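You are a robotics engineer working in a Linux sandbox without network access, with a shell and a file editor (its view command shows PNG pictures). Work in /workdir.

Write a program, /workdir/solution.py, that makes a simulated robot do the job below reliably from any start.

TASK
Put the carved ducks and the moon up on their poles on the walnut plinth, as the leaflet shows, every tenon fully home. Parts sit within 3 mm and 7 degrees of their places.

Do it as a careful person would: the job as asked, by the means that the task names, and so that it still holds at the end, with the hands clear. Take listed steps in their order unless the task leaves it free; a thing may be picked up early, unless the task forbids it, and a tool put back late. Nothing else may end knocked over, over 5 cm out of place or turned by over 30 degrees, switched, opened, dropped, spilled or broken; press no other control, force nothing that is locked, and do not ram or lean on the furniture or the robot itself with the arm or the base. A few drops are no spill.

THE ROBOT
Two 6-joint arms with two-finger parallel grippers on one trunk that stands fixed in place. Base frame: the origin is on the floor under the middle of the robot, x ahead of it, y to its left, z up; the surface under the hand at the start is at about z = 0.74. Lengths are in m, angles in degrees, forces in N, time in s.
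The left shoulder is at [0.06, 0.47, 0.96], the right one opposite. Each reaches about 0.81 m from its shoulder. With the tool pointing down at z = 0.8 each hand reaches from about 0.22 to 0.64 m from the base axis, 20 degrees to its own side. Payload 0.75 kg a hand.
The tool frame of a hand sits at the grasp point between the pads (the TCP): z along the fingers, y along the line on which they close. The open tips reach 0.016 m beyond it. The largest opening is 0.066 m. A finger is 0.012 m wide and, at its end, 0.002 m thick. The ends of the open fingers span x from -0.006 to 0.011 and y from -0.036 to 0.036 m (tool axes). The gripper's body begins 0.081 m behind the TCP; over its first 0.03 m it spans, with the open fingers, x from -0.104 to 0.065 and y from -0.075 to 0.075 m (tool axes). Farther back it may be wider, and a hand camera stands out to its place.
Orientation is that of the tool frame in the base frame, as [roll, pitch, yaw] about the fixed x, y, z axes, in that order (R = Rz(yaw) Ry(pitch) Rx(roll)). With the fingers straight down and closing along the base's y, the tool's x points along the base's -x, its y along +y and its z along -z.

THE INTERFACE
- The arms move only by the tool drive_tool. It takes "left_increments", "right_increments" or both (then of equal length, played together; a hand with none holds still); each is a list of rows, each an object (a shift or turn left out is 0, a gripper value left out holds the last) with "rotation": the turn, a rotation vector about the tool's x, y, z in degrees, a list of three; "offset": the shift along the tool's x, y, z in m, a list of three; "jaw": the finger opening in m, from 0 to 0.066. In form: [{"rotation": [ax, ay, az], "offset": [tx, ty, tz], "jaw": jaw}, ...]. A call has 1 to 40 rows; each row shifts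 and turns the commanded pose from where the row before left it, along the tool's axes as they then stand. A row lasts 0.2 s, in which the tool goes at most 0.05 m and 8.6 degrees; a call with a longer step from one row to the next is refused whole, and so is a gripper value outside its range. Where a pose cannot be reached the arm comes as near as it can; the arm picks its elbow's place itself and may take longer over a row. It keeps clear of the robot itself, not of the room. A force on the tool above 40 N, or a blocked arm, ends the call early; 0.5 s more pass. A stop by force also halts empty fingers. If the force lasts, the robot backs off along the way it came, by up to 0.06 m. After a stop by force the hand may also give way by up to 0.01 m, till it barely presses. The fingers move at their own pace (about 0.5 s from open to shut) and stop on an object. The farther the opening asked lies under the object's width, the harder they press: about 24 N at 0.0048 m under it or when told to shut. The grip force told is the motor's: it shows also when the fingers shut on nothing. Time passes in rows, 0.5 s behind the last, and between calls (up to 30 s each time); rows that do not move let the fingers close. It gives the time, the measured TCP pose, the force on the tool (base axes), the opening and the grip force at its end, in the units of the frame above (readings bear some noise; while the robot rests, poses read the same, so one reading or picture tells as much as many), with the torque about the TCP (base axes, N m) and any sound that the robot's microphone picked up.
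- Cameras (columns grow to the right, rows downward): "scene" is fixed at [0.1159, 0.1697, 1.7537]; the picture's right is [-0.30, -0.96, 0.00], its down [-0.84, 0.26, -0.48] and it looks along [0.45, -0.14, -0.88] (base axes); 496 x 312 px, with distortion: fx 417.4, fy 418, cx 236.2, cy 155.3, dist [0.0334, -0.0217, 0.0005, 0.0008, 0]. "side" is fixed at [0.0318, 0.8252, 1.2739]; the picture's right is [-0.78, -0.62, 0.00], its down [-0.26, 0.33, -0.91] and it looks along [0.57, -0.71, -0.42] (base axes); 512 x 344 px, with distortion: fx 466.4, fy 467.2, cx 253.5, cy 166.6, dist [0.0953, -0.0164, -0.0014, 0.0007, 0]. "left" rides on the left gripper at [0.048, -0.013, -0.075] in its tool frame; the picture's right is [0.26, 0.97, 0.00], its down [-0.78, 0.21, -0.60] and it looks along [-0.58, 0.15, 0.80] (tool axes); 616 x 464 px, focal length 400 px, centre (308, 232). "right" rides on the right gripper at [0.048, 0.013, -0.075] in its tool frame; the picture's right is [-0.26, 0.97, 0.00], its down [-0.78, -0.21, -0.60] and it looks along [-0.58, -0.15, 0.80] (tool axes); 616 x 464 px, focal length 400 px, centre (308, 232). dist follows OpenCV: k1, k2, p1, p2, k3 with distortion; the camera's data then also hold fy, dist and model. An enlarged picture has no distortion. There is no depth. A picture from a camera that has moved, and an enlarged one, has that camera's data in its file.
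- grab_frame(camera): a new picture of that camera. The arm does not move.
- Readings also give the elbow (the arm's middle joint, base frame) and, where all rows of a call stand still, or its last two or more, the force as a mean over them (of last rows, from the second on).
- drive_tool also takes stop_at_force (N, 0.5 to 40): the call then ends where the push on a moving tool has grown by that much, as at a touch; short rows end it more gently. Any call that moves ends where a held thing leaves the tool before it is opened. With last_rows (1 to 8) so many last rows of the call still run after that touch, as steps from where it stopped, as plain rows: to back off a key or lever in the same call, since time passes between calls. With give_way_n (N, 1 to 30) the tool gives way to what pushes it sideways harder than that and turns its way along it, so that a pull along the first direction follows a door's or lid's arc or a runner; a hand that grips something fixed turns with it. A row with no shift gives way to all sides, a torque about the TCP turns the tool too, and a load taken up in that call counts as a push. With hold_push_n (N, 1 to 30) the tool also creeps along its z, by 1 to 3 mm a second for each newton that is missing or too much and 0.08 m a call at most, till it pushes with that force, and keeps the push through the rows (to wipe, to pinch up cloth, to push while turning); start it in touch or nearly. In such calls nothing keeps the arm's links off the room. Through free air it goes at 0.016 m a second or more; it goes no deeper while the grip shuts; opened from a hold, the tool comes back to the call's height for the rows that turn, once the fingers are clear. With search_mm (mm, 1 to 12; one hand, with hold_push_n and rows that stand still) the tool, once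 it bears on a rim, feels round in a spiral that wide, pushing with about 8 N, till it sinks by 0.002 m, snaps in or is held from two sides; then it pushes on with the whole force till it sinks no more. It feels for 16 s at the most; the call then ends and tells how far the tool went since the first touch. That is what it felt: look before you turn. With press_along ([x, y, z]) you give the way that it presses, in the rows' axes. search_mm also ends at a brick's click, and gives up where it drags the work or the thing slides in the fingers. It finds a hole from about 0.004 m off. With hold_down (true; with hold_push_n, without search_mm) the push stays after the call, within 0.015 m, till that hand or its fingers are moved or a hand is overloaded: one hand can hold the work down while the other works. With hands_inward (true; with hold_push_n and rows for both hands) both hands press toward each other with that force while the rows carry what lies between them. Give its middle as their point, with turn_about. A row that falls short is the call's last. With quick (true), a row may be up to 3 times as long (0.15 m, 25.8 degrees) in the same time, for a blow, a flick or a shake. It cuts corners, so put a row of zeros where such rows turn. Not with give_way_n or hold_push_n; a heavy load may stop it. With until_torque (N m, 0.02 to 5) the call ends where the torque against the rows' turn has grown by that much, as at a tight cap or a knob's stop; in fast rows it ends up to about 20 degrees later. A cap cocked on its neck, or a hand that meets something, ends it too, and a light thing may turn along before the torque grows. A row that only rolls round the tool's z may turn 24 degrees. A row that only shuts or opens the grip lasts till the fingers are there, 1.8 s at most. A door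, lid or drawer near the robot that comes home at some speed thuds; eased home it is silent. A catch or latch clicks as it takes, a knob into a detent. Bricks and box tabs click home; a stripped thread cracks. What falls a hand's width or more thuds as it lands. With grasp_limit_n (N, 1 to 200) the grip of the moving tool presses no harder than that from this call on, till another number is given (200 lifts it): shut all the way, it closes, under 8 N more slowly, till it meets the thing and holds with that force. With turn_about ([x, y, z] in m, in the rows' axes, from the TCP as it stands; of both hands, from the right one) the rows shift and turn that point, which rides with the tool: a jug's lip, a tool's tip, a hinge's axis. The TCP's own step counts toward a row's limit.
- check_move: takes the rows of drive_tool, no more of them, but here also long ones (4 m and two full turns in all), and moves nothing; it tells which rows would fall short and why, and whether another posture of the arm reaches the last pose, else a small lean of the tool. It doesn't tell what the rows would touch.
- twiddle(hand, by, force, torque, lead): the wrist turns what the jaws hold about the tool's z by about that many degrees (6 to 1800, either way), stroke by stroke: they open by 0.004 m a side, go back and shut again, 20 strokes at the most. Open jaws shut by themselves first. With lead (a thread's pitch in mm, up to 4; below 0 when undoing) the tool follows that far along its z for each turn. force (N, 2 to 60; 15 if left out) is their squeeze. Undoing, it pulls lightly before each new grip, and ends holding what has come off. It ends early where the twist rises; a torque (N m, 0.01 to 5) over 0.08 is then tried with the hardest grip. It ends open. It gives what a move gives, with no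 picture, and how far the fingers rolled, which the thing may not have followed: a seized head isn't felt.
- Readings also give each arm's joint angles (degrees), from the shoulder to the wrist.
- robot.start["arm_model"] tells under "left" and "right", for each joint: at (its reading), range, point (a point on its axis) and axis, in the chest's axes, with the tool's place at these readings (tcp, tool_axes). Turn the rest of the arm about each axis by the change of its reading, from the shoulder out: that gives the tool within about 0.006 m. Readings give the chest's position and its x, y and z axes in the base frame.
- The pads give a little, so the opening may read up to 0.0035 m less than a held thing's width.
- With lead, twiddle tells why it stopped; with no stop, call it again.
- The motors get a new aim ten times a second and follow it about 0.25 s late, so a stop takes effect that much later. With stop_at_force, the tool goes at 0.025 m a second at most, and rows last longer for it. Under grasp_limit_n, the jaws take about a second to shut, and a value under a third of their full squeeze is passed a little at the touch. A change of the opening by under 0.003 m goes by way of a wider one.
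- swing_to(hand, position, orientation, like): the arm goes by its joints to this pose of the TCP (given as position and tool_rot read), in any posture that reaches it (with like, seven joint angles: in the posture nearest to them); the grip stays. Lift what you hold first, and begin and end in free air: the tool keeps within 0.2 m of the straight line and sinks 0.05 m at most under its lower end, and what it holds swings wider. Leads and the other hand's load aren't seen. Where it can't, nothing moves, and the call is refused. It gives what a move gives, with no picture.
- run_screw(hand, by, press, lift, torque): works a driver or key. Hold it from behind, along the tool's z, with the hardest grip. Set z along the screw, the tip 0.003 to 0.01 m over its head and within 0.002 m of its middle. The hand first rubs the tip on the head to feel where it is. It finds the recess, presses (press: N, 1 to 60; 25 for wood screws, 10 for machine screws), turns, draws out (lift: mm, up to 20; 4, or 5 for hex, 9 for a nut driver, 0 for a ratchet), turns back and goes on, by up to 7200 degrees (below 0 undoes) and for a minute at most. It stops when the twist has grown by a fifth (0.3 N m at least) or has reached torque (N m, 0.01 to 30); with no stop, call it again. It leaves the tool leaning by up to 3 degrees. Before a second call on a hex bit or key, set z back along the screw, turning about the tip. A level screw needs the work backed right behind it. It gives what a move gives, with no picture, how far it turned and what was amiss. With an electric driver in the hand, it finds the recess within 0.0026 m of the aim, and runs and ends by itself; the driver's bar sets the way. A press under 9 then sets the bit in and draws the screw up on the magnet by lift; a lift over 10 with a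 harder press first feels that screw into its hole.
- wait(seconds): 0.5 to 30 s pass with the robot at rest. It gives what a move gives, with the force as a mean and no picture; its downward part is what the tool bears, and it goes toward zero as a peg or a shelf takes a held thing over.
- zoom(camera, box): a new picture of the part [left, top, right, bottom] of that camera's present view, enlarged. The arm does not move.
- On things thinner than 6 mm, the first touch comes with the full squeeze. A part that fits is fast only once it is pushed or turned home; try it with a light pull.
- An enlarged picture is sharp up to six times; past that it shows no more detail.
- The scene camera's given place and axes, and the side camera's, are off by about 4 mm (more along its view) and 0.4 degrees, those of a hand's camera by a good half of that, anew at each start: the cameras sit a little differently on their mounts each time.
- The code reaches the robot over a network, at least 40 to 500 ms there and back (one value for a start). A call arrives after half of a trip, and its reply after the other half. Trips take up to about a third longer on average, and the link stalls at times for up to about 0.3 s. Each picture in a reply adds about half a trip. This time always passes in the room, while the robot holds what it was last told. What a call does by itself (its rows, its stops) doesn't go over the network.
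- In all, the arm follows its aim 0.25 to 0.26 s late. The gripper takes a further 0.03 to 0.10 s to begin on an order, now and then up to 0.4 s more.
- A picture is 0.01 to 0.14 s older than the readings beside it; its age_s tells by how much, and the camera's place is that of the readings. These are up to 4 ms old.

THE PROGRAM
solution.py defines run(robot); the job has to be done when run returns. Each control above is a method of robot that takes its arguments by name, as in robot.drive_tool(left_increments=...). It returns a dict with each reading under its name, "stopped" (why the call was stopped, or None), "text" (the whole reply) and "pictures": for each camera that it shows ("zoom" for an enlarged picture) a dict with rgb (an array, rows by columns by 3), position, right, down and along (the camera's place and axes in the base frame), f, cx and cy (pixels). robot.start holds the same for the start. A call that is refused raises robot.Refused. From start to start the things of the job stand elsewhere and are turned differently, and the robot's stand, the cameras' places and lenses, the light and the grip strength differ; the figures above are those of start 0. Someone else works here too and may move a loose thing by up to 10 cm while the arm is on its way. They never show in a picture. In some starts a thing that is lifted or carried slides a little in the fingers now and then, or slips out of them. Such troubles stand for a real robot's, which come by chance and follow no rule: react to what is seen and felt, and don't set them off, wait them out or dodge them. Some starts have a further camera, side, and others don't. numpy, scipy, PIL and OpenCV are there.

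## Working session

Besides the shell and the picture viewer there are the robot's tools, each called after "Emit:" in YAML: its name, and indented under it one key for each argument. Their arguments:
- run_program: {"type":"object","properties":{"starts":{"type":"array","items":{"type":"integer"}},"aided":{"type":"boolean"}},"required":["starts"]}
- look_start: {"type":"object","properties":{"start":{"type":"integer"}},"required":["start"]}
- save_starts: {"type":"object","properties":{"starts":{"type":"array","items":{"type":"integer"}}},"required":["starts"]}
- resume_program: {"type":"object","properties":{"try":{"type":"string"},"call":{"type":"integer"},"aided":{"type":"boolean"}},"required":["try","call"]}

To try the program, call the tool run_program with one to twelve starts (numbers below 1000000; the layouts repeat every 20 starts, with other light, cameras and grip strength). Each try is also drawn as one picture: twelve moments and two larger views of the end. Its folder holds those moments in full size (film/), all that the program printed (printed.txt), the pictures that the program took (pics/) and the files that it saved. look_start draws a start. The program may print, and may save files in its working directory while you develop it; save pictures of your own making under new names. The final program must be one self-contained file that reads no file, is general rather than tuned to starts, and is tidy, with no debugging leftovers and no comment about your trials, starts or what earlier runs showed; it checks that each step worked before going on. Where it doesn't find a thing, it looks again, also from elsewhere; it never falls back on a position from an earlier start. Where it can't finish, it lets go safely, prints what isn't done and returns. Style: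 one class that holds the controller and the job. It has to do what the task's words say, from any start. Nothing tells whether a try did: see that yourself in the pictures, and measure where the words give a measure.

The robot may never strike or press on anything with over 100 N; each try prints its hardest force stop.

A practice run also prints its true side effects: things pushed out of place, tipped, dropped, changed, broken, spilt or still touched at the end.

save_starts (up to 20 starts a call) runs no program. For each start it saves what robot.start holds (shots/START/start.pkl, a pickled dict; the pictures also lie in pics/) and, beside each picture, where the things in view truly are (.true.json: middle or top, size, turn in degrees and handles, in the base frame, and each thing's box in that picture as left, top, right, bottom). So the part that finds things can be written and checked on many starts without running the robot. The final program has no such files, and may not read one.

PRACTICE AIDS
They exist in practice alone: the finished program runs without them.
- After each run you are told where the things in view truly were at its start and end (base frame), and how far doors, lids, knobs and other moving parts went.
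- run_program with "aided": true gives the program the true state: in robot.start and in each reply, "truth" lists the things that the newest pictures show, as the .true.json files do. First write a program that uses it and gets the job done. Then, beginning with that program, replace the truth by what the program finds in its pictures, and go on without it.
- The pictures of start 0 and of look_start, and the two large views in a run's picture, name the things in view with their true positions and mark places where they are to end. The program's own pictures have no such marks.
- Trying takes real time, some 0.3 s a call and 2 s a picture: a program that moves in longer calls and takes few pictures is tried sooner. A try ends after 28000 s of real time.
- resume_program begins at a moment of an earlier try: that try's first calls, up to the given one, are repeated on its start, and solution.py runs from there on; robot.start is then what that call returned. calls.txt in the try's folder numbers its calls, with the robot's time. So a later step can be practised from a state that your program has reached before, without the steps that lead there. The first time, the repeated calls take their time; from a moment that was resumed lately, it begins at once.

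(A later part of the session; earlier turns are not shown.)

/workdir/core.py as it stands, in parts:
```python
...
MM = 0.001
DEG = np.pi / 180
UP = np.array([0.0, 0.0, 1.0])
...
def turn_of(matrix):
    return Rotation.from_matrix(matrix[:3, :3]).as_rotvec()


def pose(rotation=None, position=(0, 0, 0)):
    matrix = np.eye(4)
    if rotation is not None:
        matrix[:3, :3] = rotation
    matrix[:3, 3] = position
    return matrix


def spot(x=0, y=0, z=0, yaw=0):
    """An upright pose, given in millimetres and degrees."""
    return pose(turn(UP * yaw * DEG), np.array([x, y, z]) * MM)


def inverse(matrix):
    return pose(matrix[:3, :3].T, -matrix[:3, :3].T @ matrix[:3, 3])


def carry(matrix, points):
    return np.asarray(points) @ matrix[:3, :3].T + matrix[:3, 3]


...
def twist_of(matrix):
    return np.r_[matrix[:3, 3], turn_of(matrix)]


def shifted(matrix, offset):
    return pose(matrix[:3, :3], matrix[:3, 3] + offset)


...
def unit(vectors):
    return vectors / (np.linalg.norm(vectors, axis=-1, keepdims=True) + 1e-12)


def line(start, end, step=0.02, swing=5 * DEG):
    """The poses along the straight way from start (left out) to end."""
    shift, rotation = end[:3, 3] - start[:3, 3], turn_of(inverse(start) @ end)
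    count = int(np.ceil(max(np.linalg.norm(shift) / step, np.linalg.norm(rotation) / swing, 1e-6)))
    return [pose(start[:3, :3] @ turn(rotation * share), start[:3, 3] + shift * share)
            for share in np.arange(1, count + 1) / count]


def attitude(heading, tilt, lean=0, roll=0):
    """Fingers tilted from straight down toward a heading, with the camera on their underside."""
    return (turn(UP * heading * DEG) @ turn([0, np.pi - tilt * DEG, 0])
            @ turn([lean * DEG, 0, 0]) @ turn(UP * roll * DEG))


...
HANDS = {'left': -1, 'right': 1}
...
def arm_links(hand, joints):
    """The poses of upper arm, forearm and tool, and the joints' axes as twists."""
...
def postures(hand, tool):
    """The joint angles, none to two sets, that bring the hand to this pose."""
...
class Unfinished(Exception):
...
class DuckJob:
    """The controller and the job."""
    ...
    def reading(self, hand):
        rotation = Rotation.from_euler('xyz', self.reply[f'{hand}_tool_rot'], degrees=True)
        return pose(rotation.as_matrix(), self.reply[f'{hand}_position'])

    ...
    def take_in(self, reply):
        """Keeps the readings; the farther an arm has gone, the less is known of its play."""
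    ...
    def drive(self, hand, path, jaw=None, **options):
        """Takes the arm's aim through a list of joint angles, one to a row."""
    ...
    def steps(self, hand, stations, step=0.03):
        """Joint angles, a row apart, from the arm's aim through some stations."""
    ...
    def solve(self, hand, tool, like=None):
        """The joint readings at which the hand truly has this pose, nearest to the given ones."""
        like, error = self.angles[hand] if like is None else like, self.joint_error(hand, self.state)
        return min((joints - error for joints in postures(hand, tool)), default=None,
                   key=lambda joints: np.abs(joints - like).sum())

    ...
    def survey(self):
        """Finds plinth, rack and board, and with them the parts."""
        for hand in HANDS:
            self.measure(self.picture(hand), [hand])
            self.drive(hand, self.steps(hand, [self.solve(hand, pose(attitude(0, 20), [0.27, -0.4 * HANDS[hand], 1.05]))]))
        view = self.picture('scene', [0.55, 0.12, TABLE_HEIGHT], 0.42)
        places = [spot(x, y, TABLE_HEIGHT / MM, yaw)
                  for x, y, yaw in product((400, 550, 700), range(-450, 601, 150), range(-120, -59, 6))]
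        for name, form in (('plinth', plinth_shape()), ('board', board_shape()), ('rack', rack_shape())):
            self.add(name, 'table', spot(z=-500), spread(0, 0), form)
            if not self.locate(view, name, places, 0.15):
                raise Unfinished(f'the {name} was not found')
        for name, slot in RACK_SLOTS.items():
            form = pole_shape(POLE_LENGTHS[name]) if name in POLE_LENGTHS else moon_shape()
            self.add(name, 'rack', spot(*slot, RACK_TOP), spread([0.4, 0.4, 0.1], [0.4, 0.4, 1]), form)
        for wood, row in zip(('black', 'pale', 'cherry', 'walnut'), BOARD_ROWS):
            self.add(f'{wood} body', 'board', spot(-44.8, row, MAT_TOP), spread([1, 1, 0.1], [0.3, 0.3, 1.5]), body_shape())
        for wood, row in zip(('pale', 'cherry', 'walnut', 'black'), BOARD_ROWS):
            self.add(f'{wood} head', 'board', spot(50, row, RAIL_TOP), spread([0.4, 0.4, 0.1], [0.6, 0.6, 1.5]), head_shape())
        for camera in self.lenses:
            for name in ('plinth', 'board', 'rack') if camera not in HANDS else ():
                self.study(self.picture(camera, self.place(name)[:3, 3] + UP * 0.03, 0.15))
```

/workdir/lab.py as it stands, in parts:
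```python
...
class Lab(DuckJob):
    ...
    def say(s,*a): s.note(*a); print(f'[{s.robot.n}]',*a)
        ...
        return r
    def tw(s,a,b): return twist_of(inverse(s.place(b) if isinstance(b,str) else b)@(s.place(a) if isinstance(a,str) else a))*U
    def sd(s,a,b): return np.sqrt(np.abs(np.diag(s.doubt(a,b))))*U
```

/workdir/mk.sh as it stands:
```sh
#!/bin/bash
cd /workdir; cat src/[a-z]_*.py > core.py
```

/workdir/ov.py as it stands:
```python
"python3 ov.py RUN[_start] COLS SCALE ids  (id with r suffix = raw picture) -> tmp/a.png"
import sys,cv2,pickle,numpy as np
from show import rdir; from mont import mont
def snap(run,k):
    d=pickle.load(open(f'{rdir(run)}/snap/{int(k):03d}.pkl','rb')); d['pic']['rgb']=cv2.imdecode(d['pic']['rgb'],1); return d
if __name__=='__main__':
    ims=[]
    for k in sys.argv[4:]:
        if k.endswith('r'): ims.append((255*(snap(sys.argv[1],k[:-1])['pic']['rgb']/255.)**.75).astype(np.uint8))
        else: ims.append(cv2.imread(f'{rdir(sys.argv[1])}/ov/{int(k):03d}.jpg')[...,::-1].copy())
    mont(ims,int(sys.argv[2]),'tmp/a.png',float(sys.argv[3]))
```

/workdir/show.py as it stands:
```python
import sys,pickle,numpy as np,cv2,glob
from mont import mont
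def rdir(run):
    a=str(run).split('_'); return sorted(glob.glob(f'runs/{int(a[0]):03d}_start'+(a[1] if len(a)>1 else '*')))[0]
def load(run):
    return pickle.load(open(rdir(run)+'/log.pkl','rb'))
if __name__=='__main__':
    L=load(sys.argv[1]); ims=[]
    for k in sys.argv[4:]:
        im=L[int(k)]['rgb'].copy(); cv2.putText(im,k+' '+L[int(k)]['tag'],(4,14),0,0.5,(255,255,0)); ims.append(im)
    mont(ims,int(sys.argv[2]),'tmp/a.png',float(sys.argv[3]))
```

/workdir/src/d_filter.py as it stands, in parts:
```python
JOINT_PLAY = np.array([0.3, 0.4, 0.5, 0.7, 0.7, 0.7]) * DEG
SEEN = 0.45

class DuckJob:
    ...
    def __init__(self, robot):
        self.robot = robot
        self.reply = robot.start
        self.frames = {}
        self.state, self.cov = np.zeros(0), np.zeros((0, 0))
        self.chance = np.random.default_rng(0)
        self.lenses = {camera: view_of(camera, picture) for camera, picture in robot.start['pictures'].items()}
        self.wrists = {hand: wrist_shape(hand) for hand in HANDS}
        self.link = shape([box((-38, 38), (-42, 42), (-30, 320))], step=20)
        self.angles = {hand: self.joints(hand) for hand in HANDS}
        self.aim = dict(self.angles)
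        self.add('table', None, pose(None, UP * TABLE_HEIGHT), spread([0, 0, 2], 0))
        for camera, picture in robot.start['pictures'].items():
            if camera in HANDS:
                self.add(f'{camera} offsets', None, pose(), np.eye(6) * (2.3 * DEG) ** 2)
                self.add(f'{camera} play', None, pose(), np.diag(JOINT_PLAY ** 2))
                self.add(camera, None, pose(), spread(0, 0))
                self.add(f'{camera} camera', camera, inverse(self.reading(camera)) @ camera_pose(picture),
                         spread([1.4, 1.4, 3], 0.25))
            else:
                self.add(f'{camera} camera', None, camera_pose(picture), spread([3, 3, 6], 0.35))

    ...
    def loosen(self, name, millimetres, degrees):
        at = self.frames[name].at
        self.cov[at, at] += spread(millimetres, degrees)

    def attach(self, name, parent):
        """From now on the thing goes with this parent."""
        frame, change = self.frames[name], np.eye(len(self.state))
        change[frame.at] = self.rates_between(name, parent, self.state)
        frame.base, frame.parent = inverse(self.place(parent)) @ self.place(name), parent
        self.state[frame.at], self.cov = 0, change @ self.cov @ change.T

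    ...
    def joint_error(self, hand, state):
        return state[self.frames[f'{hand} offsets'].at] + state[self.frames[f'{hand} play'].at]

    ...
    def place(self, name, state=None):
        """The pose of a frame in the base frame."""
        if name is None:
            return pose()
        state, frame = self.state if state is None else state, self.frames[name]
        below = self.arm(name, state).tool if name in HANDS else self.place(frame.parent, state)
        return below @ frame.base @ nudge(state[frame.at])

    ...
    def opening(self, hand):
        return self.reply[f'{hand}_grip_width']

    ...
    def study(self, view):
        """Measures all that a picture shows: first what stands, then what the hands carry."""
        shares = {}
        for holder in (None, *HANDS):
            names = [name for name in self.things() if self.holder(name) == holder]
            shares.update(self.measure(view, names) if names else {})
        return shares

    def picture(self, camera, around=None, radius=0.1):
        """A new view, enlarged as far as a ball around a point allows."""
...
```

Emit:
run_program:
  starts: [0]

```text
start 0: the program ran to its end; ended at 109 s after 52 calls; force stops 0; side effects: none; picture: runs/010_start0/film.png
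truly, at the start (base frame, m): walnut plinth middle [0.546, 0.125, 0.758], turned -85.0 degrees; shortest pole middle [0.51, 0.345, 0.787], turned -90.0 degrees; cherry duck body middle [0.587, -0.11, 0.767], turned -90.0 degrees; cherry duck head middle [0.523, -0.216, 0.781], turned -90.0 degrees; short pole middle [0.51, 0.475, 0.8], turned -90.0 degrees; black duck body middle [0.459, -0.11, 0.767], turned -90.0 degrees; black duck head middle [0.651, -0.216, 0.781], turned -90.0 degrees; middle pole middle [0.51, 0.41, 0.812], turned -90.0 degrees; pale duck body middle [0.523, -0.11, 0.767], turned -90.0 degrees; pale duck head middle [0.459, -0.216, 0.781], turned -90.0 degrees; long pole middle [0.61, 0.475, 0.825], turned -90.0 degrees; walnut duck body middle [0.651, -0.11, 0.767], turned -90.0 degrees; walnut duck head middle [0.587, -0.216, 0.781], turned -90.0 degrees; longest pole middle [0.61, 0.41, 0.837], turned -90.0 degrees; gilded moon middle [0.61, 0.345, 0.789], turned -90.0 degrees; duck board middle [0.555, -0.155, 0.751], turned -90.0 degrees
truly, at the end (base frame, m): walnut plinth middle [0.546, 0.125, 0.758], turned -85.0 degrees; shortest pole middle [0.51, 0.345, 0.787], turned -90.0 degrees; cherry duck body middle [0.587, -0.11, 0.767], turned -90.0 degrees; cherry duck head middle [0.523, -0.216, 0.781], turned -90.0 degrees; short pole middle [0.51, 0.475, 0.8], turned -90.0 degrees; black duck body middle [0.459, -0.11, 0.767], turned -90.0 degrees; black duck head middle [0.651, -0.216, 0.781], turned -90.0 degrees; middle pole middle [0.51, 0.41, 0.812], turned -90.0 degrees; pale duck body middle [0.523, -0.11, 0.767], turned -90.0 degrees; pale duck head middle [0.459, -0.216, 0.781], turned -90.0 degrees; long pole middle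 [0.61, 0.475, 0.825], turned -90.0 degrees; walnut duck body middle [0.651, -0.11, 0.767], turned -90.0 degrees; walnut duck head middle [0.587, -0.216, 0.781], turned -90.0 degrees; longest pole middle [0.61, 0.41, 0.837], turned -90.0 degrees; gilded moon middle [0.61, 0.345, 0.789], turned -90.0 degrees; duck leaflet middle [0.789, 0.261, 0.873], turned -84.0 degrees
[20] [-1.68  0.22 -0.39  4.12 -0.13 -1.43] [-0.03  0.01 -0.02  0.38 -0.01 -0.13]
[22] [-1.67  0.08 -0.35  4.16 -0.31 -1.5 ] [-0.02 -0.07 -0.08  0.3  -0.16 -0.19]
[24] [-1.56  0.36 -0.24  4.38 -0.74 -1.2 ] [ 0.08  0.22  0.16  0.49 -0.45  0.24]
[26] wait aim [0. 0. 0.] read [ 0.4  -1.    0.4  -0.4  -0.17  0.11] seen [ 0.62 -0.15  0.03 -0.33 -0.1   0.28]
[28] wait aim [0. 0. 0.] read [ 0.5  -1.5   0.5  -0.45 -0.16  0.13] seen [ 0.49 -0.94  0.25 -0.38 -0.16  0.27]
[30] wait aim [0. 0. 0.] read [ 0.6  -1.9   0.5  -0.45 -0.16  0.13] seen [ 0.27 -1.62  0.34 -0.39 -0.23  0.26]
[32] zero aim [0. 0. 0.] read [ 0.6  -2.    0.5  -0.45 -0.16  0.13] seen [ 0.21 -1.66  0.37 -0.38 -0.24  0.27]
[34] zero aim [0. 0. 0.] read [ 0.6  -2.2   0.5  -0.46 -0.26  0.13] seen [-0.09 -2.07  0.44 -0.37 -0.29  0.29]
[36] zero aim [0. 0. 0.] read [ 0.6  -2.4   0.4  -0.46 -0.26  0.13] seen [-0.42 -2.7   0.6  -0.39 -0.3   0.24]
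[38] zero aim [0. 0. 0.] read [ 0.7  -2.3   0.3  -0.46 -0.26  0.13] seen [-1.05 -3.28  0.87 -0.4  -0.33  0.22]
[40] uni aim [0. 0. 0.] read [-0.9  -8.    6.3  -0.88 -0.83 -0.16] seen [-1.87 -6.87  5.52 -0.62 -0.8   0.18]
[42] uni aim [0. 0. 0.] read [ 0.4  -7.9   5.6  -1.09 -0.71 -0.4 ] seen [-0.38 -5.99  4.54 -0.82 -0.71  0.1 ]
[44] uni aim [0. 0. 0.] read [-0.4  -7.7   6.2  -0.84 -0.93 -0.48] seen [-0.89 -5.73  5.12 -0.56 -0.86  0.02]
[46] uni aim [0. 0. 0.] read [-0.4  -7.4   5.   -0.94 -0.82 -0.65] seen [-0.78 -5.12  4.14 -0.63 -0.81 -0.06]
[48] slow aim [0. 0. 0.] read [-0.5  -8.1   6.2  -1.05 -1.02 -0.22] seen [-0.65 -5.64  4.97 -0.73 -0.94  0.34]
[50] slow aim [0. 0. 0.] read [-0.6  -8.1   5.1  -1.04 -0.82 -0.22] seen [-0.81 -5.93  4.11 -0.75 -0.8   0.26]
[52] slow aim [0. 0. 0.] read [-0.8  -7.6   4.   -0.91 -0.53 -0.15] seen [-1.45 -6.46  3.39 -0.71 -0.55  0.21]
```

```bash
cd /workdir; R=$(ls -d runs/* | tail -1); grep -v aim $R/notes.txt | cut -c1-260 | head -22; ls $R/ov | tr '\n' ' '; python3 ov.py 10 3 1 $(ls $R/ov | head -9 | cut -c1-3)
```

```text
[1] measure 0 left {'left': 0.9}
[4] measure 1 right {'right': 0.91}
[8] measure 3 scene {'plinth': 0.89}
[9] measure 4 scene {'board': 0.78}
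[10] measure 5 scene {'rack': 0.36}
[11] measure 6 scene {'rack': 0.45}
[12] measure 7 scene {'rack': 0.68}
[13] pic 8 scene f1115 0.5s plinth:0.88 board:0.81 rack:0.84 shortest_pole:0.76 moon:0.79 black_body:0.84 pale_body:0.84 cherry_body:0.86 walnut_body:0.85
[14] pic 9 scene f1153 0.5s plinth:0.87 board:0.79 black_body:0.88 pale_body:0.87 cherry_body:0.87 walnut_body:0.87 pale_head:0.71 cherry_head:0.77 walnut_head:0.77 black_head:0.77
[15] pic 10 scene f1089 0.5s plinth:0.89 rack:0.79 shortest_pole:0.76 middle_pole:0.81 short_pole:0.80 long_pole:0.80 longest_pole:0.77 moon:0.78
[16] pic 11 side f1157 0.7s plinth:0.85 board:0.86 rack:0.69 shortest_pole:0.80 middle_pole:0.80 moon:0.77 black_body:0.85 pale_body:0.79 walnut_body:0.80
[17] pic 12 side f1394 0.4s plinth:0.86 board:0.83 black_body:0.84 pale_body:0.79 walnut_body:0.78 pale_head:0.74
[18] pic 13 side f940 0.4s plinth:0.80 board:0.88 rack:0.87 shortest_pole:0.81 middle_pole:0.81 short_pole:0.79 long_pole:0.80 longest_pole:0.82 moon:0.80
[20] pic 14 left f400 1.1s plinth:0.89 rack:0.77 shortest_pole:0.68 middle_pole:0.77 short_pole:0.79 long_pole:0.77 longest_pole:0.72 moon:0.79
[20] [-1.68  0.22 -0.39  4.12 -0.13 -1.43] [-0.03  0.01 -0.02  0.38 -0.01 -0.13]
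[22] pic 15 left f400 1.2s plinth:0.89 board:0.89 rack:0.88 moon:0.78 walnut_body:0.86
[22] [-1.67  0.08 -0.35  4.16 -0.31 -1.5 ] [-0.02 -0.07 -0.08  0.3  -0.16 -0.19]
[24] pic 16 left f400 0.3s plinth:0.77
[24] [-1.56  0.36 -0.24  4.38 -0.74 -1.2 ] [ 0.08  0.22  0.16  0.49 -0.45  0.24]
[26] pic 17 left f400 0.6s plinth:0.79
[28] pic 18 left f400 0.7s plinth:0.81
[30] pic 19 left f400 0.6s plinth:0.81
008.jpg 009.jpg 010.jpg 011.jpg 012.jpg 013.jpg 014.jpg 015.jpg 016.jpg 017.jpg 018.jpg 019.jpg 020.jpg 021.jpg 022.jpg 023.jpg 024.jpg 025.jpg 026.jpg 027.jpg 028.jpg 029.jpg 030.jpg 
```

View /workdir/tmp/a.png

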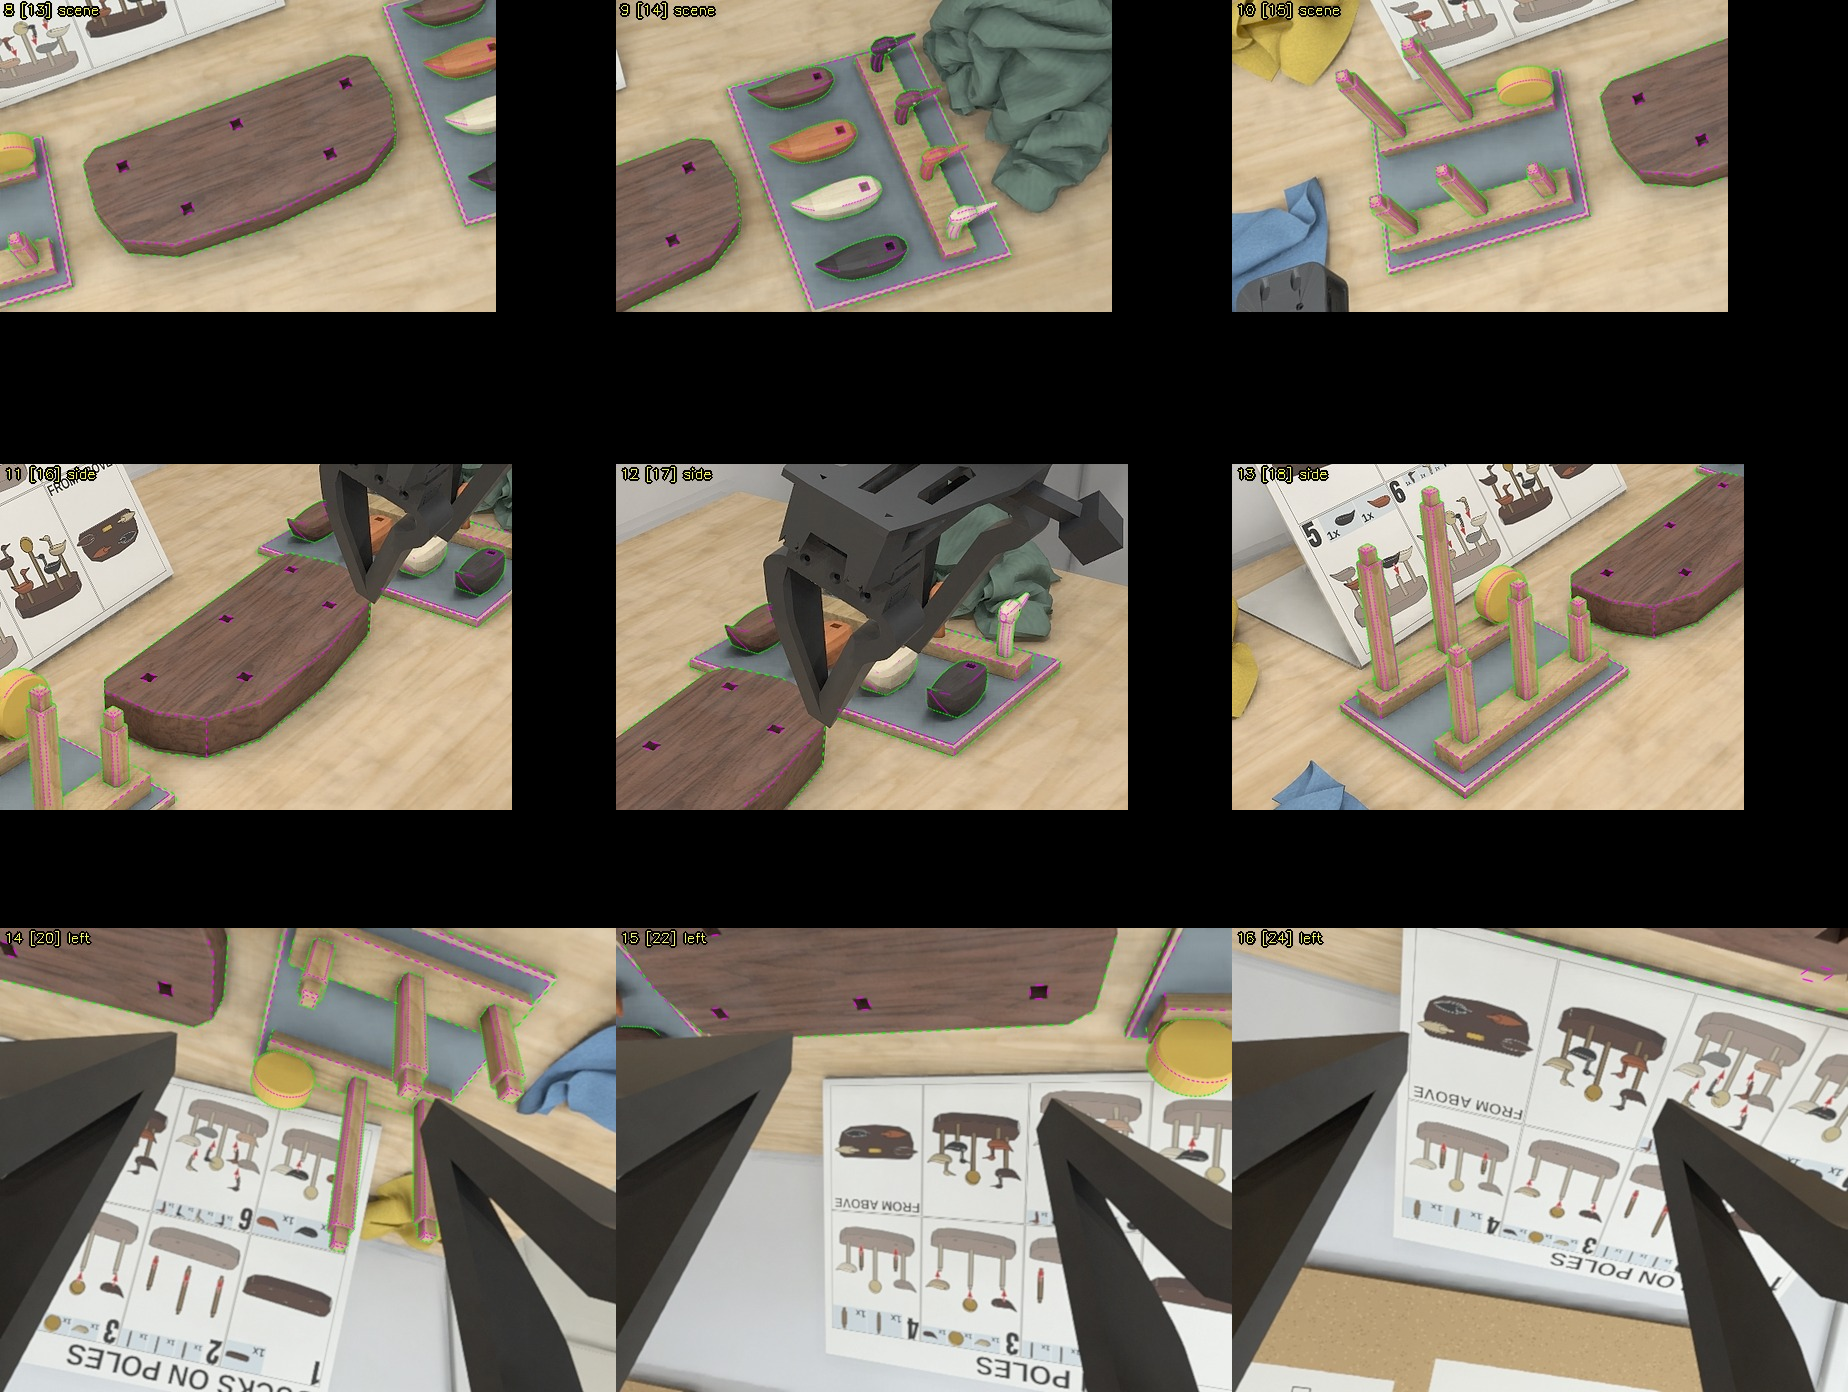

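```bash
cd /workdir; cat > solution.py <<'E'
import sys; sys.path.insert(0,'/workdir')
from core import *
np.set_printoptions(precision=2,suppress=True,linewidth=200)
def run(robot):
    j=DuckJob(robot); h='left'; f=open('creep.txt','w')
    j.drive('right',j.steps('right',[j.solve('right',pose(attitude(0,0),[0.3,-0.45,1.0]))]))
    for R,p in((attitude(0,45),[0.56,0.13,0.95]),(attitude(0,35),[0.5,0.35,0.95])):
        G=pose(R,p); q=j.solve(h,G); print('q',q/DEG,file=f)
        j.drive(h,j.steps(h,[q]))
        for s in(1,-1):
            j.drive(h,[q+s*DEG*a for a in(.7,1.5,2,2,1.5,1,.6,.3,.1,0)]); t0=j.reply['time_s']
            for w in(0,.5,1,2,4,16):
                if w: j.take_in(robot.wait(seconds=w))
                print(s,round(j.reply['time_s']-t0,1),(q-j.angles[h])/DEG,j.reply['left_contact_force'],file=f)
        E=[]
        for k in range(8):
            j.drive(h,[q+DEG*a for a in(.7,1.5,2,2,1.5,1,.6,.3,.1,0)]); E.append(np.r_[(q-j.angles[h])/DEG,j.reading(h)[:3,3]*1000,turn_of(j.reading(h)[:3,:3]@R.T)/DEG])
        print('std',np.std(E,0),file=f)
        E=[]
        for k in range(8):
            j.drive(h,[q]); E.append(np.r_[(q-j.angles[h])/DEG,j.reading(h)[:3,3]*1000,turn_of(j.reading(h)[:3,:3]@R.T)/DEG])
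        print('std0',np.std(np.diff(E,axis=0),0),file=f)
    print(j.reply['text'],file=f)
E
```

```text
(no output)
```

Emit:
run_program:
  starts: [3]

```text
start 3: the program ran to its end; ended at 202 s after 59 calls; force stops 0; side effects: none; picture: runs/011_start3/film.png
truly, at the start (base frame, m): walnut plinth middle [0.528, 0.131, 0.758], turned -93.0 degrees; shortest pole middle [0.514, 0.35, 0.787], turned -96.0 degrees; cherry duck body middle [0.587, -0.11, 0.767], turned -90.0 degrees; cherry duck head middle [0.523, -0.216, 0.781], turned -90.0 degrees; short pole middle [0.528, 0.479, 0.8], turned -96.0 degrees; black duck body middle [0.459, -0.11, 0.767], turned -90.0 degrees; black duck head middle [0.651, -0.216, 0.781], turned -90.0 degrees; middle pole middle [0.521, 0.414, 0.812], turned -96.0 degrees; pale duck body middle [0.523, -0.11, 0.767], turned -90.0 degrees; pale duck head middle [0.459, -0.216, 0.781], turned -90.0 degrees; long pole middle [0.627, 0.468, 0.825], turned -96.0 degrees; walnut duck body middle [0.651, -0.11, 0.767], turned -90.0 degrees; walnut duck head middle [0.587, -0.216, 0.781], turned -90.0 degrees; longest pole middle [0.62, 0.403, 0.837], turned -96.0 degrees; gilded moon middle [0.613, 0.338, 0.789], turned -96.0 degrees; green t-shirt middle [0.608, -0.36, 0.784]
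truly, at the end (base frame, m): walnut plinth middle [0.528, 0.131, 0.758], turned -93.0 degrees; shortest pole middle [0.514, 0.35, 0.787], turned -96.0 degrees; cherry duck body middle [0.587, -0.11, 0.767], turned -90.0 degrees; cherry duck head middle [0.523, -0.216, 0.781], turned -90.0 degrees; short pole middle [0.528, 0.479, 0.8], turned -96.0 degrees; black duck body middle [0.459, -0.11, 0.767], turned -90.0 degrees; black duck head middle [0.651, -0.216, 0.781], turned -90.0 degrees; middle pole middle [0.521, 0.414, 0.812], turned -96.0 degrees; pale duck body middle [0.523, -0.11, 0.767], turned -90.0 degrees; pale duck head middle [0.459, -0.216, 0.781], turned -90.0 degrees; long pole middle [0.627, 0.468, 0.825], turned -96.0 degrees; walnut duck body middle [0.651, -0.11, 0.767], turned -90.0 degrees; walnut duck head middle [0.587, -0.216, 0.781], turned -90.0 degrees; longest pole middle [0.62, 0.403, 0.837], turned -96.0 degrees; gilded moon middle [0.613, 0.338, 0.789], turned -96.0 degrees; pole board middle [0.57, 0.409, 0.757], turned -96.0 degrees
```

```bash
cd /workdir; cat $(ls -d runs/* | tail -1)/creep.txt
```

```text
q [ 43.48  31.7   76.22 -43.37  45.11  67.54]
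1 0.0 [-0.25 -1.2  -0.47 -1.02 -0.19  0.41] [1.3, -2.2, -2.7]
1 1.2 [-0.26 -1.15 -0.37 -0.85 -0.04  0.37] [2.8, -2.8, -3.3]
1 2.9 [-0.24 -1.05 -0.39 -0.83 -0.    0.39] [2.5, -3.4, -3.8]
1 5.6 [-0.2  -1.03 -0.27 -0.88 -0.01  0.43] [3.3, -2.5, -2.5]
1 10.3 [-0.18 -0.92 -0.25 -0.78  0.03  0.3 ] [2.4, -2.7, -2.9]
1 27.1 [-0.08 -0.65 -0.18 -0.76  0.11  0.31] [2.5, -1.9, -1.5]
-1 0.0 [ 0.45  0.38  0.27 -0.79  0.35  0.55] [0.7, -0.4, 2.6]
-1 1.2 [ 0.42  0.34  0.27 -0.76  0.27  0.5 ] [1.2, -0.4, 2.3]
-1 2.9 [ 0.44  0.3   0.22 -0.75  0.31  0.48] [0.4, 0.9, 3.2]
-1 5.6 [ 0.39  0.3   0.16 -0.76  0.29  0.48] [0.1, -0.5, 2.0]
-1 10.4 [ 0.37  0.21  0.08 -0.77  0.32  0.47] [0.1, 0.2, 2.2]
-1 27.2 [ 0.27  0.08 -0.08 -0.74  0.25  0.38] [-1.2, 0.9, 0.3]
std [0.08 0.1  0.09 0.21 0.19 0.17 0.43 0.27 0.87 0.2  0.12 0.1 ]
std0 [0.02 0.02 0.03 0.01 0.03 0.03 0.13 0.17 0.11 0.04 0.05 0.03]
q [ 20.25   4.21 113.81 -22.89  30.7   36.76]
1 0.0 [-0.18 -0.89 -0.54 -1.42  0.44  0.46] [0.9, -0.7, -2.4]
1 1.3 [-0.17 -0.88 -0.5  -1.41  0.42  0.41] [0.1, -1.4, -3.4]
1 3.0 [-0.15 -0.86 -0.49 -1.4   0.46  0.42] [0.4, -0.7, -3.6]
1 5.7 [-0.12 -0.74 -0.48 -1.47  0.47  0.5 ] [0.8, -0.7, -2.1]
1 10.4 [-0.08 -0.69 -0.39 -1.47  0.48  0.51] [1.4, -0.9, -1.8]
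1 27.1 [-0.02 -0.55 -0.25 -1.41  0.29  0.55] [-0.2, 0.1, -2.3]
-1 0.0 [ 0.36  0.28  0.08 -0.82  0.47  0.44] [0.6, 1.2, 2.5]
-1 1.2 [ 0.35  0.23  0.06 -0.82  0.46  0.33] [0.8, 0.8, 3.8]
-1 3.0 [ 0.33  0.2   0.02 -0.77  0.47  0.34] [1.2, 1.4, 3.4]
-1 5.7 [ 0.3   0.17 -0.02 -0.79  0.46  0.32] [0.4, 0.5, 3.0]
-1 10.5 [ 0.25  0.11 -0.08 -0.86  0.36  0.23] [-1.4, 0.7, 1.8]
-1 27.2 [ 0.17  0.03 -0.14 -0.91  0.3   0.25] [-1.6, 1.7, 1.0]
std [0.09 0.04 0.06 0.32 0.12 0.24 0.44 0.39 0.37 0.23 0.13 0.16]
std0 [0.01 0.02 0.02 0.03 0.03 0.03 0.05 0.03 0.12 0.03 0.05 0.04]
time_s: 202.0
left_position: [0.4973, 0.3469, 0.9419]
left_tool_rot: [-179.6, 33.9, -179.8]
left_contact_force: [2.1, -0.7, -1.8]
left_mean force: [2.37, -0.69, -1.88]
left_torque: [0.05, 0.11, 0.01]
left_grip_width: 0.0662
left_finger_force: 0.1
left_joint angles: [20.5, 5.1, 0.0, 114.0, -22.0, 30.5, 36.6]
left_elbow: [0.1417, 0.4394, 1.2552]
right_position: [0.2993, -0.4495, 0.9992]
right_tool_rot: [179.7, 0.1, 179.8]
right_contact_force: [0.2, 0.0, -0.4]
right_mean force: [0.9, 0.22, -0.28]
right_torque: [-0.04, 0.02, -0.02]
right_grip_width: 0.0659
right_finger_force: 0.0
right_joint angles: [4.7, -21.4, 0.0, 123.3, 0.3, 77.9, 4.8]
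right_elbow: [0.0055, -0.473, 1.2583]
left joints allow a turn about the tool's z of: [210.0, -140.0]
chest position: [-0.0001, 0.0, 0.96]
chest axes: [[1.0, 0.0, 0.0], [0.0, 1.0, 0.0], [0.0, 0.0, 1.0]]
```

```bash
cd /workdir
cat > src/e_motion.py <<'E'
    # ------------------------------------------------------------ moving

    def drive(self, hand, stations, jaw=None, pace=1.0, **options):
        """Takes the arm's aim through some sets of joint angles; tells whether it ran without a stop."""
        path = [self.aim[hand]]
        for end in stations:
            start, change = path[-1], np.abs(end - path[-1])
            count = int(max(change @ [0.8, 0.8, 0.5, 0.2, 0.2, 0] / 0.04, change.sum() / (8 * DEG)) / pace) + 1
            path += [start + (end - start) * share for share in np.arange(1, count + 1) / count]
        tools = [arm_links(hand, joints).tool for joints in path]
        steps = [inverse(a) @ b for a, b in zip(tools, tools[1:])]
        rows = [{'offset': step[:3, 3].tolist(), 'rotation': (turn_of(step) / DEG).tolist()} for step in steps]
        if jaw is not None:
            rows[0]['jaw'] = jaw
        for first in range(0, len(rows), 40):
            self.take_in(self.robot.drive_tool(**{f'{hand}_increments': rows[first:first + 40]}, **options))
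            self.aim[hand] = path[min(first + 40, len(rows))]
            if self.reply['stopped']:
                self.aim[hand] = self.angles[hand] + self.sag[hand]
                return False
        return True

    def follow(self, hand, stations, **options):
        """Takes the arm itself through some joint readings: the aim leads by what sag and friction take."""
        aims, start, lead = [], self.angles[hand], None
        for end in stations:
            friction = FRICTION * np.clip((end - start) / (0.03 * DEG), -1, 1)
            if lead is None or np.abs(self.sag[hand] + friction - lead).max() > 0.1 * DEG:
                aims.append(start + self.sag[hand] + friction)
            start, lead = end, self.sag[hand] + friction
            aims.append(end + lead)
        return self.drive(hand, aims, **options)

    def solve(self, hand, tool, like=None):
        """The joint readings at which the hand truly has this pose, nearest to the given ones."""
        like, error = self.angles[hand] if like is None else like, self.joint_error(hand, self.state)
        return min((joints - error for joints in postures(hand, tool)), default=None,
                   key=lambda joints: np.abs(joints - like).sum())

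    def trace(self, hand, tools, like=None):
        """The joint readings along a list of poses."""
        stations = []
        for tool in tools:
            like = self.solve(hand, tool, like)
            if like is None:
                raise Unfinished('a place is out of reach')
            stations.append(like)
        return stations

    def glide(self, hand, tool, step=0.01, **options):
        return self.follow(hand, self.trace(hand, line(self.place(hand), tool, step)), **options)

    def settle(self, hand, tool, way, tolerance=0.6 * MM, tries=3):
        """Comes to a pose with every joint already turning as the next move, along way, will need."""
        wanted, onward = self.trace(hand, [tool, shifted(tool, way * 5 * MM)])
        sense = np.where(onward - wanted > -0.01 * DEG, 1, -1)
        for attempt in range(tries):
            back = wanted - sense * 0.3 * DEG
            self.follow(hand, [back, back + sense * 0.15 * DEG, wanted])
            self.sag[hand] = self.sag[hand] + (0.9 if attempt == 0 else 0.6) * (wanted - self.angles[hand])
            miss = twist_of(inverse(tool) @ self.place(hand))
            if np.linalg.norm(miss * [1, 1, 1, 0.05, 0.05, 0.05]) < tolerance:
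                break

    def relax(self, hand):
        """Takes the strain off the joints, so that the arm does not creep."""
        self.drive(hand, [self.angles[hand] + self.sag[hand]])

    def set_jaws(self, hand, width, **options):
        self.drive(hand, [self.aim[hand]], jaw=width, **options)

    def look(self, cameras, around=None, radius=0.06):
        """Takes the pictures first and then studies them; tells the best fit of each thing."""
        self.take_in(self.robot.wait(seconds=0.5))
        views = [self.picture(camera, None if self.near(camera, around) else around, radius)
                 for camera in cameras if camera in self.lenses]
        shares = {}
        for view in views:
            for name, share in self.study(view).items():
                shares[name] = max(share, shares.get(name, 0))
        return shares

    def near(self, camera, point):
        return point is None or np.linalg.norm(self.place(f'{camera} camera')[:3, 3] - point) < 0.2

E
python3 - <<'E'
s=open('src/d_filter.py').read()
s=s.replace("SEEN = 0.45","FRICTION = np.array([0.3, 0.7, 0.35, 0.2, 0.15, 0.05]) * DEG\nSEEN = 0.45")
s=s.replace("        self.aim = dict(self.angles)\n","        self.sag = {hand: np.array([0, -0.3, -0.15, 0, 0, 0]) * DEG for hand in HANDS}\n        self.aim = dict(self.angles)\n")
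open('src/d_filter.py','w').write(s)
s=open('src/f_job.py').read()
s=s.replace("self.drive(hand, self.steps(hand, [self.solve(hand, pose(attitude(0, 20), [0.27, -0.4 * HANDS[hand], 1.05]))]))","self.follow(hand, [self.solve(hand, pose(attitude(0, 20), [0.27, -0.4 * HANDS[hand], 1.05]))])")
s+='''
def grip(point, heading, tilt, lean=0, roll=0, depth=6):
    """The tool's pose in a part's frame, with the middle of the pads on a point of the part."""
    rotation = attitude(heading, tilt, lean, roll)
    return pose(rotation, (np.array(point) - rotation @ [3.5, 0, depth]) * MM)


def gaze(hand_camera, rotation, target, distance):
    """The tool's pose at which its camera sees a target in the open part of its picture."""
    return pose(rotation, target - rotation @ carry(hand_camera, unit(np.array([0, -0.38, 1])) * distance))
'''
open('src/f_job.py','w').write(s)
s=open('lab.py').read()
s=s.replace("    def tw(s","""    def take_in(s,reply):
        r=super().take_in(reply); s.data=getattr(s,'data',[]); return r
    def drive(s,h,*a,**k):
        ok=super().drive(h,*a,**k); r=s.reply
        s.data.append(dict(n=s.robot.n,h=h,aim=s.aim[h],q=s.angles[h],F=r[h+'_contact_force'],T=r[h+'_torque'],ok=ok,k=k,w=r[h+'_grip_width'],t=r['time_s']))
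        pickle.dump(s.data,open('data.pkl','wb'))
        if not ok: s.say('STOP',r['stopped'])
        snd=[l for l in r['text'].split('\\n') if 'sound' in l or 'heard' in l or 'microph' in l]
        if snd: s.say(snd)
        return ok
    def ft(s,h): return np.array(s.reply[h+'_contact_force']),np.array(s.reply[h+'_torque']),s.opening(h)*1000,s.reply[h+'_finger_force']
    def tw(s""")
open('lab.py','w').write(s)
E
./mk.sh
cat > solution.py <<'E'
import sys; sys.path.insert(0,'/workdir')
from lab import *
def run(robot):
    j=Lab(robot); h='left'; j.survey(); n='shortest pole'; P=lambda n:j.place(n); at=lambda n,z=0:carry(P(n),UP*z*MM)
    cam=lambda h:j.frames[h+' camera'].base
    j.follow('right',[j.solve('right',gaze(cam('right'),attitude(70,15),at('plinth',40),0.36))]); j.look(['right'])
    j.follow(h,[j.solve(h,gaze(cam(h),attitude(0,10),at('rack',30),0.26))]); j.look([h])
    G=grip((0,0,27),90,45); goal=lambda b=0:P(n)@G@pose(None,[0,0,-b*MM])
    j.set_jaws(h,0.04)
    j.follow(h,[j.solve(h,shifted(goal(50),UP*0.08))]); j.glide(h,goal(40)); way=goal()[:3,2]
    j.settle(h,goal(30),way,0.002); j.look([h]); j.say('pre',j.tw(h,goal(30)),j.sd(h,n))
    j.glide(h,goal(5)); j.settle(h,goal(),way); j.look([h,'side'],at(n,20)); j.say('at',j.tw(h,goal()),j.sd(h,n))
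    j.settle(h,goal(),way); j.relax(h); j.say('at',j.tw(h,goal()),j.ft(h))
    j.set_jaws(h,0); j.say('shut',j.tw(h,goal()),j.ft(h)); j.loosen(n,0.5,1); j.look([h,'side'],at(n,20),0.04); j.say('in rack',j.tw(n,'rack'),j.tw(h,goal()))
    j.attach(n,h); T0=P(h)
    for z in(2,5,9,14,20,30):
        j.glide(h,shifted(T0,UP*z*MM)); j.say('lift',z,j.tw(n,'rack'),j.ft(h))
    j.loosen(n,2,3); j.look([h,'side','scene'],at(n,20),0.05); j.say('grip',j.tw(h,goal()),j.sd(h,n))
    seat=lambda:P('plinth')@spot(-72,-29,37); tool=lambda z:seat()@spot(z=z)@inverse(P(n))@P(h)
    j.glide(h,shifted(P(h),UP*0.05)); j.glide(h,tool(60)); j.look([h,'right'],seat()[:3,3]+UP*.03,0.12); j.glide(h,tool(22))
    for k in range(2):
        j.settle(h,tool(17),-UP); j.relax(h); j.look(['right',h,'side','scene'],seat()[:3,3]+UP*.02,0.05); j.say('hover',j.tw(n,seat()),j.sd(n,'plinth'))
    j.settle(h,tool(17),-UP,0.0005,4); j.say('hover',j.tw(n,seat()),j.ft(h))
    T0=tool(17); st=j.trace(h,[shifted(T0,-UP*z*MM) for z in range(0,61,4)]); lead=j.aim[h]-st[0]
    for k,q in enumerate(st[1:]):
        j.drive(h,[q+lead],pace=0.1); j.say('down',17-4*k-4,j.tw(n,seat()),j.ft(h))
        if k in(4,9,14):
            j.loosen(n,1,1); j.loosen('plinth',[.3,.3,0],[0,0,.1]); j.look(['right',h,'side'],seat()[:3,3]+UP*.02,0.05); j.say('seen',j.tw(n,seat()),j.tw(h,goal()))
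    j.relax(h); j.say('relax',j.tw(n,seat()),j.ft(h)); T0=P(h)
    for z in(2,5,9,14,20):
        j.glide(h,shifted(T0,UP*z*MM)); j.say('pull',z,j.tw(n,seat()),j.ft(h))
        if j.tw(n,seat())[2]>6: break
    j.loosen(n,2,1); j.look(['right','side'],seat()[:3,3]+UP*.02,0.05); j.say('seen',j.tw(n,seat()),j.tw(h,goal()))
    j.relax(h); j.attach(n,'plinth'); j.set_jaws(h,0.04); j.glide(h,goal(40)); j.loosen(n,[.3,.3,4],1); j.look(['right','side'],seat()[:3,3]+UP*.02,0.05); j.say('end',j.tw(n,seat()))
E
```

```text
(no output)
```

Emit:
run_program:
  starts: [0]

```text
start 0: the program crashed; ended at 32 s after 17 calls; force stops 0; side effects: none; picture: runs/012_start0/film.png
truly, at the start (base frame, m): walnut plinth middle [0.546, 0.125, 0.758], turned -85.0 degrees; shortest pole middle [0.51, 0.345, 0.787], turned -90.0 degrees; cherry duck body middle [0.587, -0.11, 0.767], turned -90.0 degrees; cherry duck head middle [0.523, -0.216, 0.781], turned -90.0 degrees; short pole middle [0.51, 0.475, 0.8], turned -90.0 degrees; black duck body middle [0.459, -0.11, 0.767], turned -90.0 degrees; black duck head middle [0.651, -0.216, 0.781], turned -90.0 degrees; middle pole middle [0.51, 0.41, 0.812], turned -90.0 degrees; pale duck body middle [0.523, -0.11, 0.767], turned -90.0 degrees; pale duck head middle [0.459, -0.216, 0.781], turned -90.0 degrees; long pole middle [0.61, 0.475, 0.825], turned -90.0 degrees; walnut duck body middle [0.651, -0.11, 0.767], turned -90.0 degrees; walnut duck head middle [0.587, -0.216, 0.781], turned -90.0 degrees; longest pole middle [0.61, 0.41, 0.837], turned -90.0 degrees; gilded moon middle [0.61, 0.345, 0.789], turned -90.0 degrees; duck board middle [0.555, -0.155, 0.751], turned -90.0 degrees
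truly, at the end (base frame, m): walnut plinth middle [0.546, 0.125, 0.758], turned -85.0 degrees; shortest pole middle [0.51, 0.345, 0.787], turned -90.0 degrees; cherry duck body middle [0.587, -0.11, 0.767], turned -90.0 degrees; cherry duck head middle [0.523, -0.216, 0.781], turned -90.0 degrees; short pole middle [0.51, 0.475, 0.8], turned -90.0 degrees; black duck body middle [0.459, -0.11, 0.767], turned -90.0 degrees; black duck head middle [0.651, -0.216, 0.781], turned -90.0 degrees; middle pole middle [0.51, 0.41, 0.812], turned -90.0 degrees; pale duck body middle [0.523, -0.11, 0.767], turned -90.0 degrees; pale duck head middle [0.459, -0.216, 0.781], turned -90.0 degrees; long pole middle [0.61, 0.475, 0.825], turned -90.0 degrees; walnut duck body middle [0.651, -0.11, 0.767], turned -90.0 degrees; walnut duck head middle [0.587, -0.216, 0.781], turned -90.0 degrees; longest pole middle [0.61, 0.41, 0.837], turned -90.0 degrees; gilded moon middle [0.61, 0.345, 0.789], turned -90.0 degrees; pole board middle [0.56, 0.41, 0.757], turned -90.0 degrees
Traceback (most recent call last):
  File "solution.py", line 6, in run
    j.follow('right',[j.solve('right',gaze(cam('right'),attitude(70,15),at('plinth',40),0.36))]); j.look(['right'])
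    ~~~~~~~~^^^^^^^^^^^^^^^^^^^^^^^^^^^^^^^^^^^^^^^^^^^^^^^^^^^^^^^^^^^^^^^^^^^^^^^^^^^^^^^^^^^^
  File "/workdir/core.py", line 760, in follow
    friction = FRICTION * np.clip((end - start) / (0.03 * DEG), -1, 1)
                                   ~~~~^~~~~~~
TypeError: unsupported operand type(s) for -: 'NoneType' and 'float'
```

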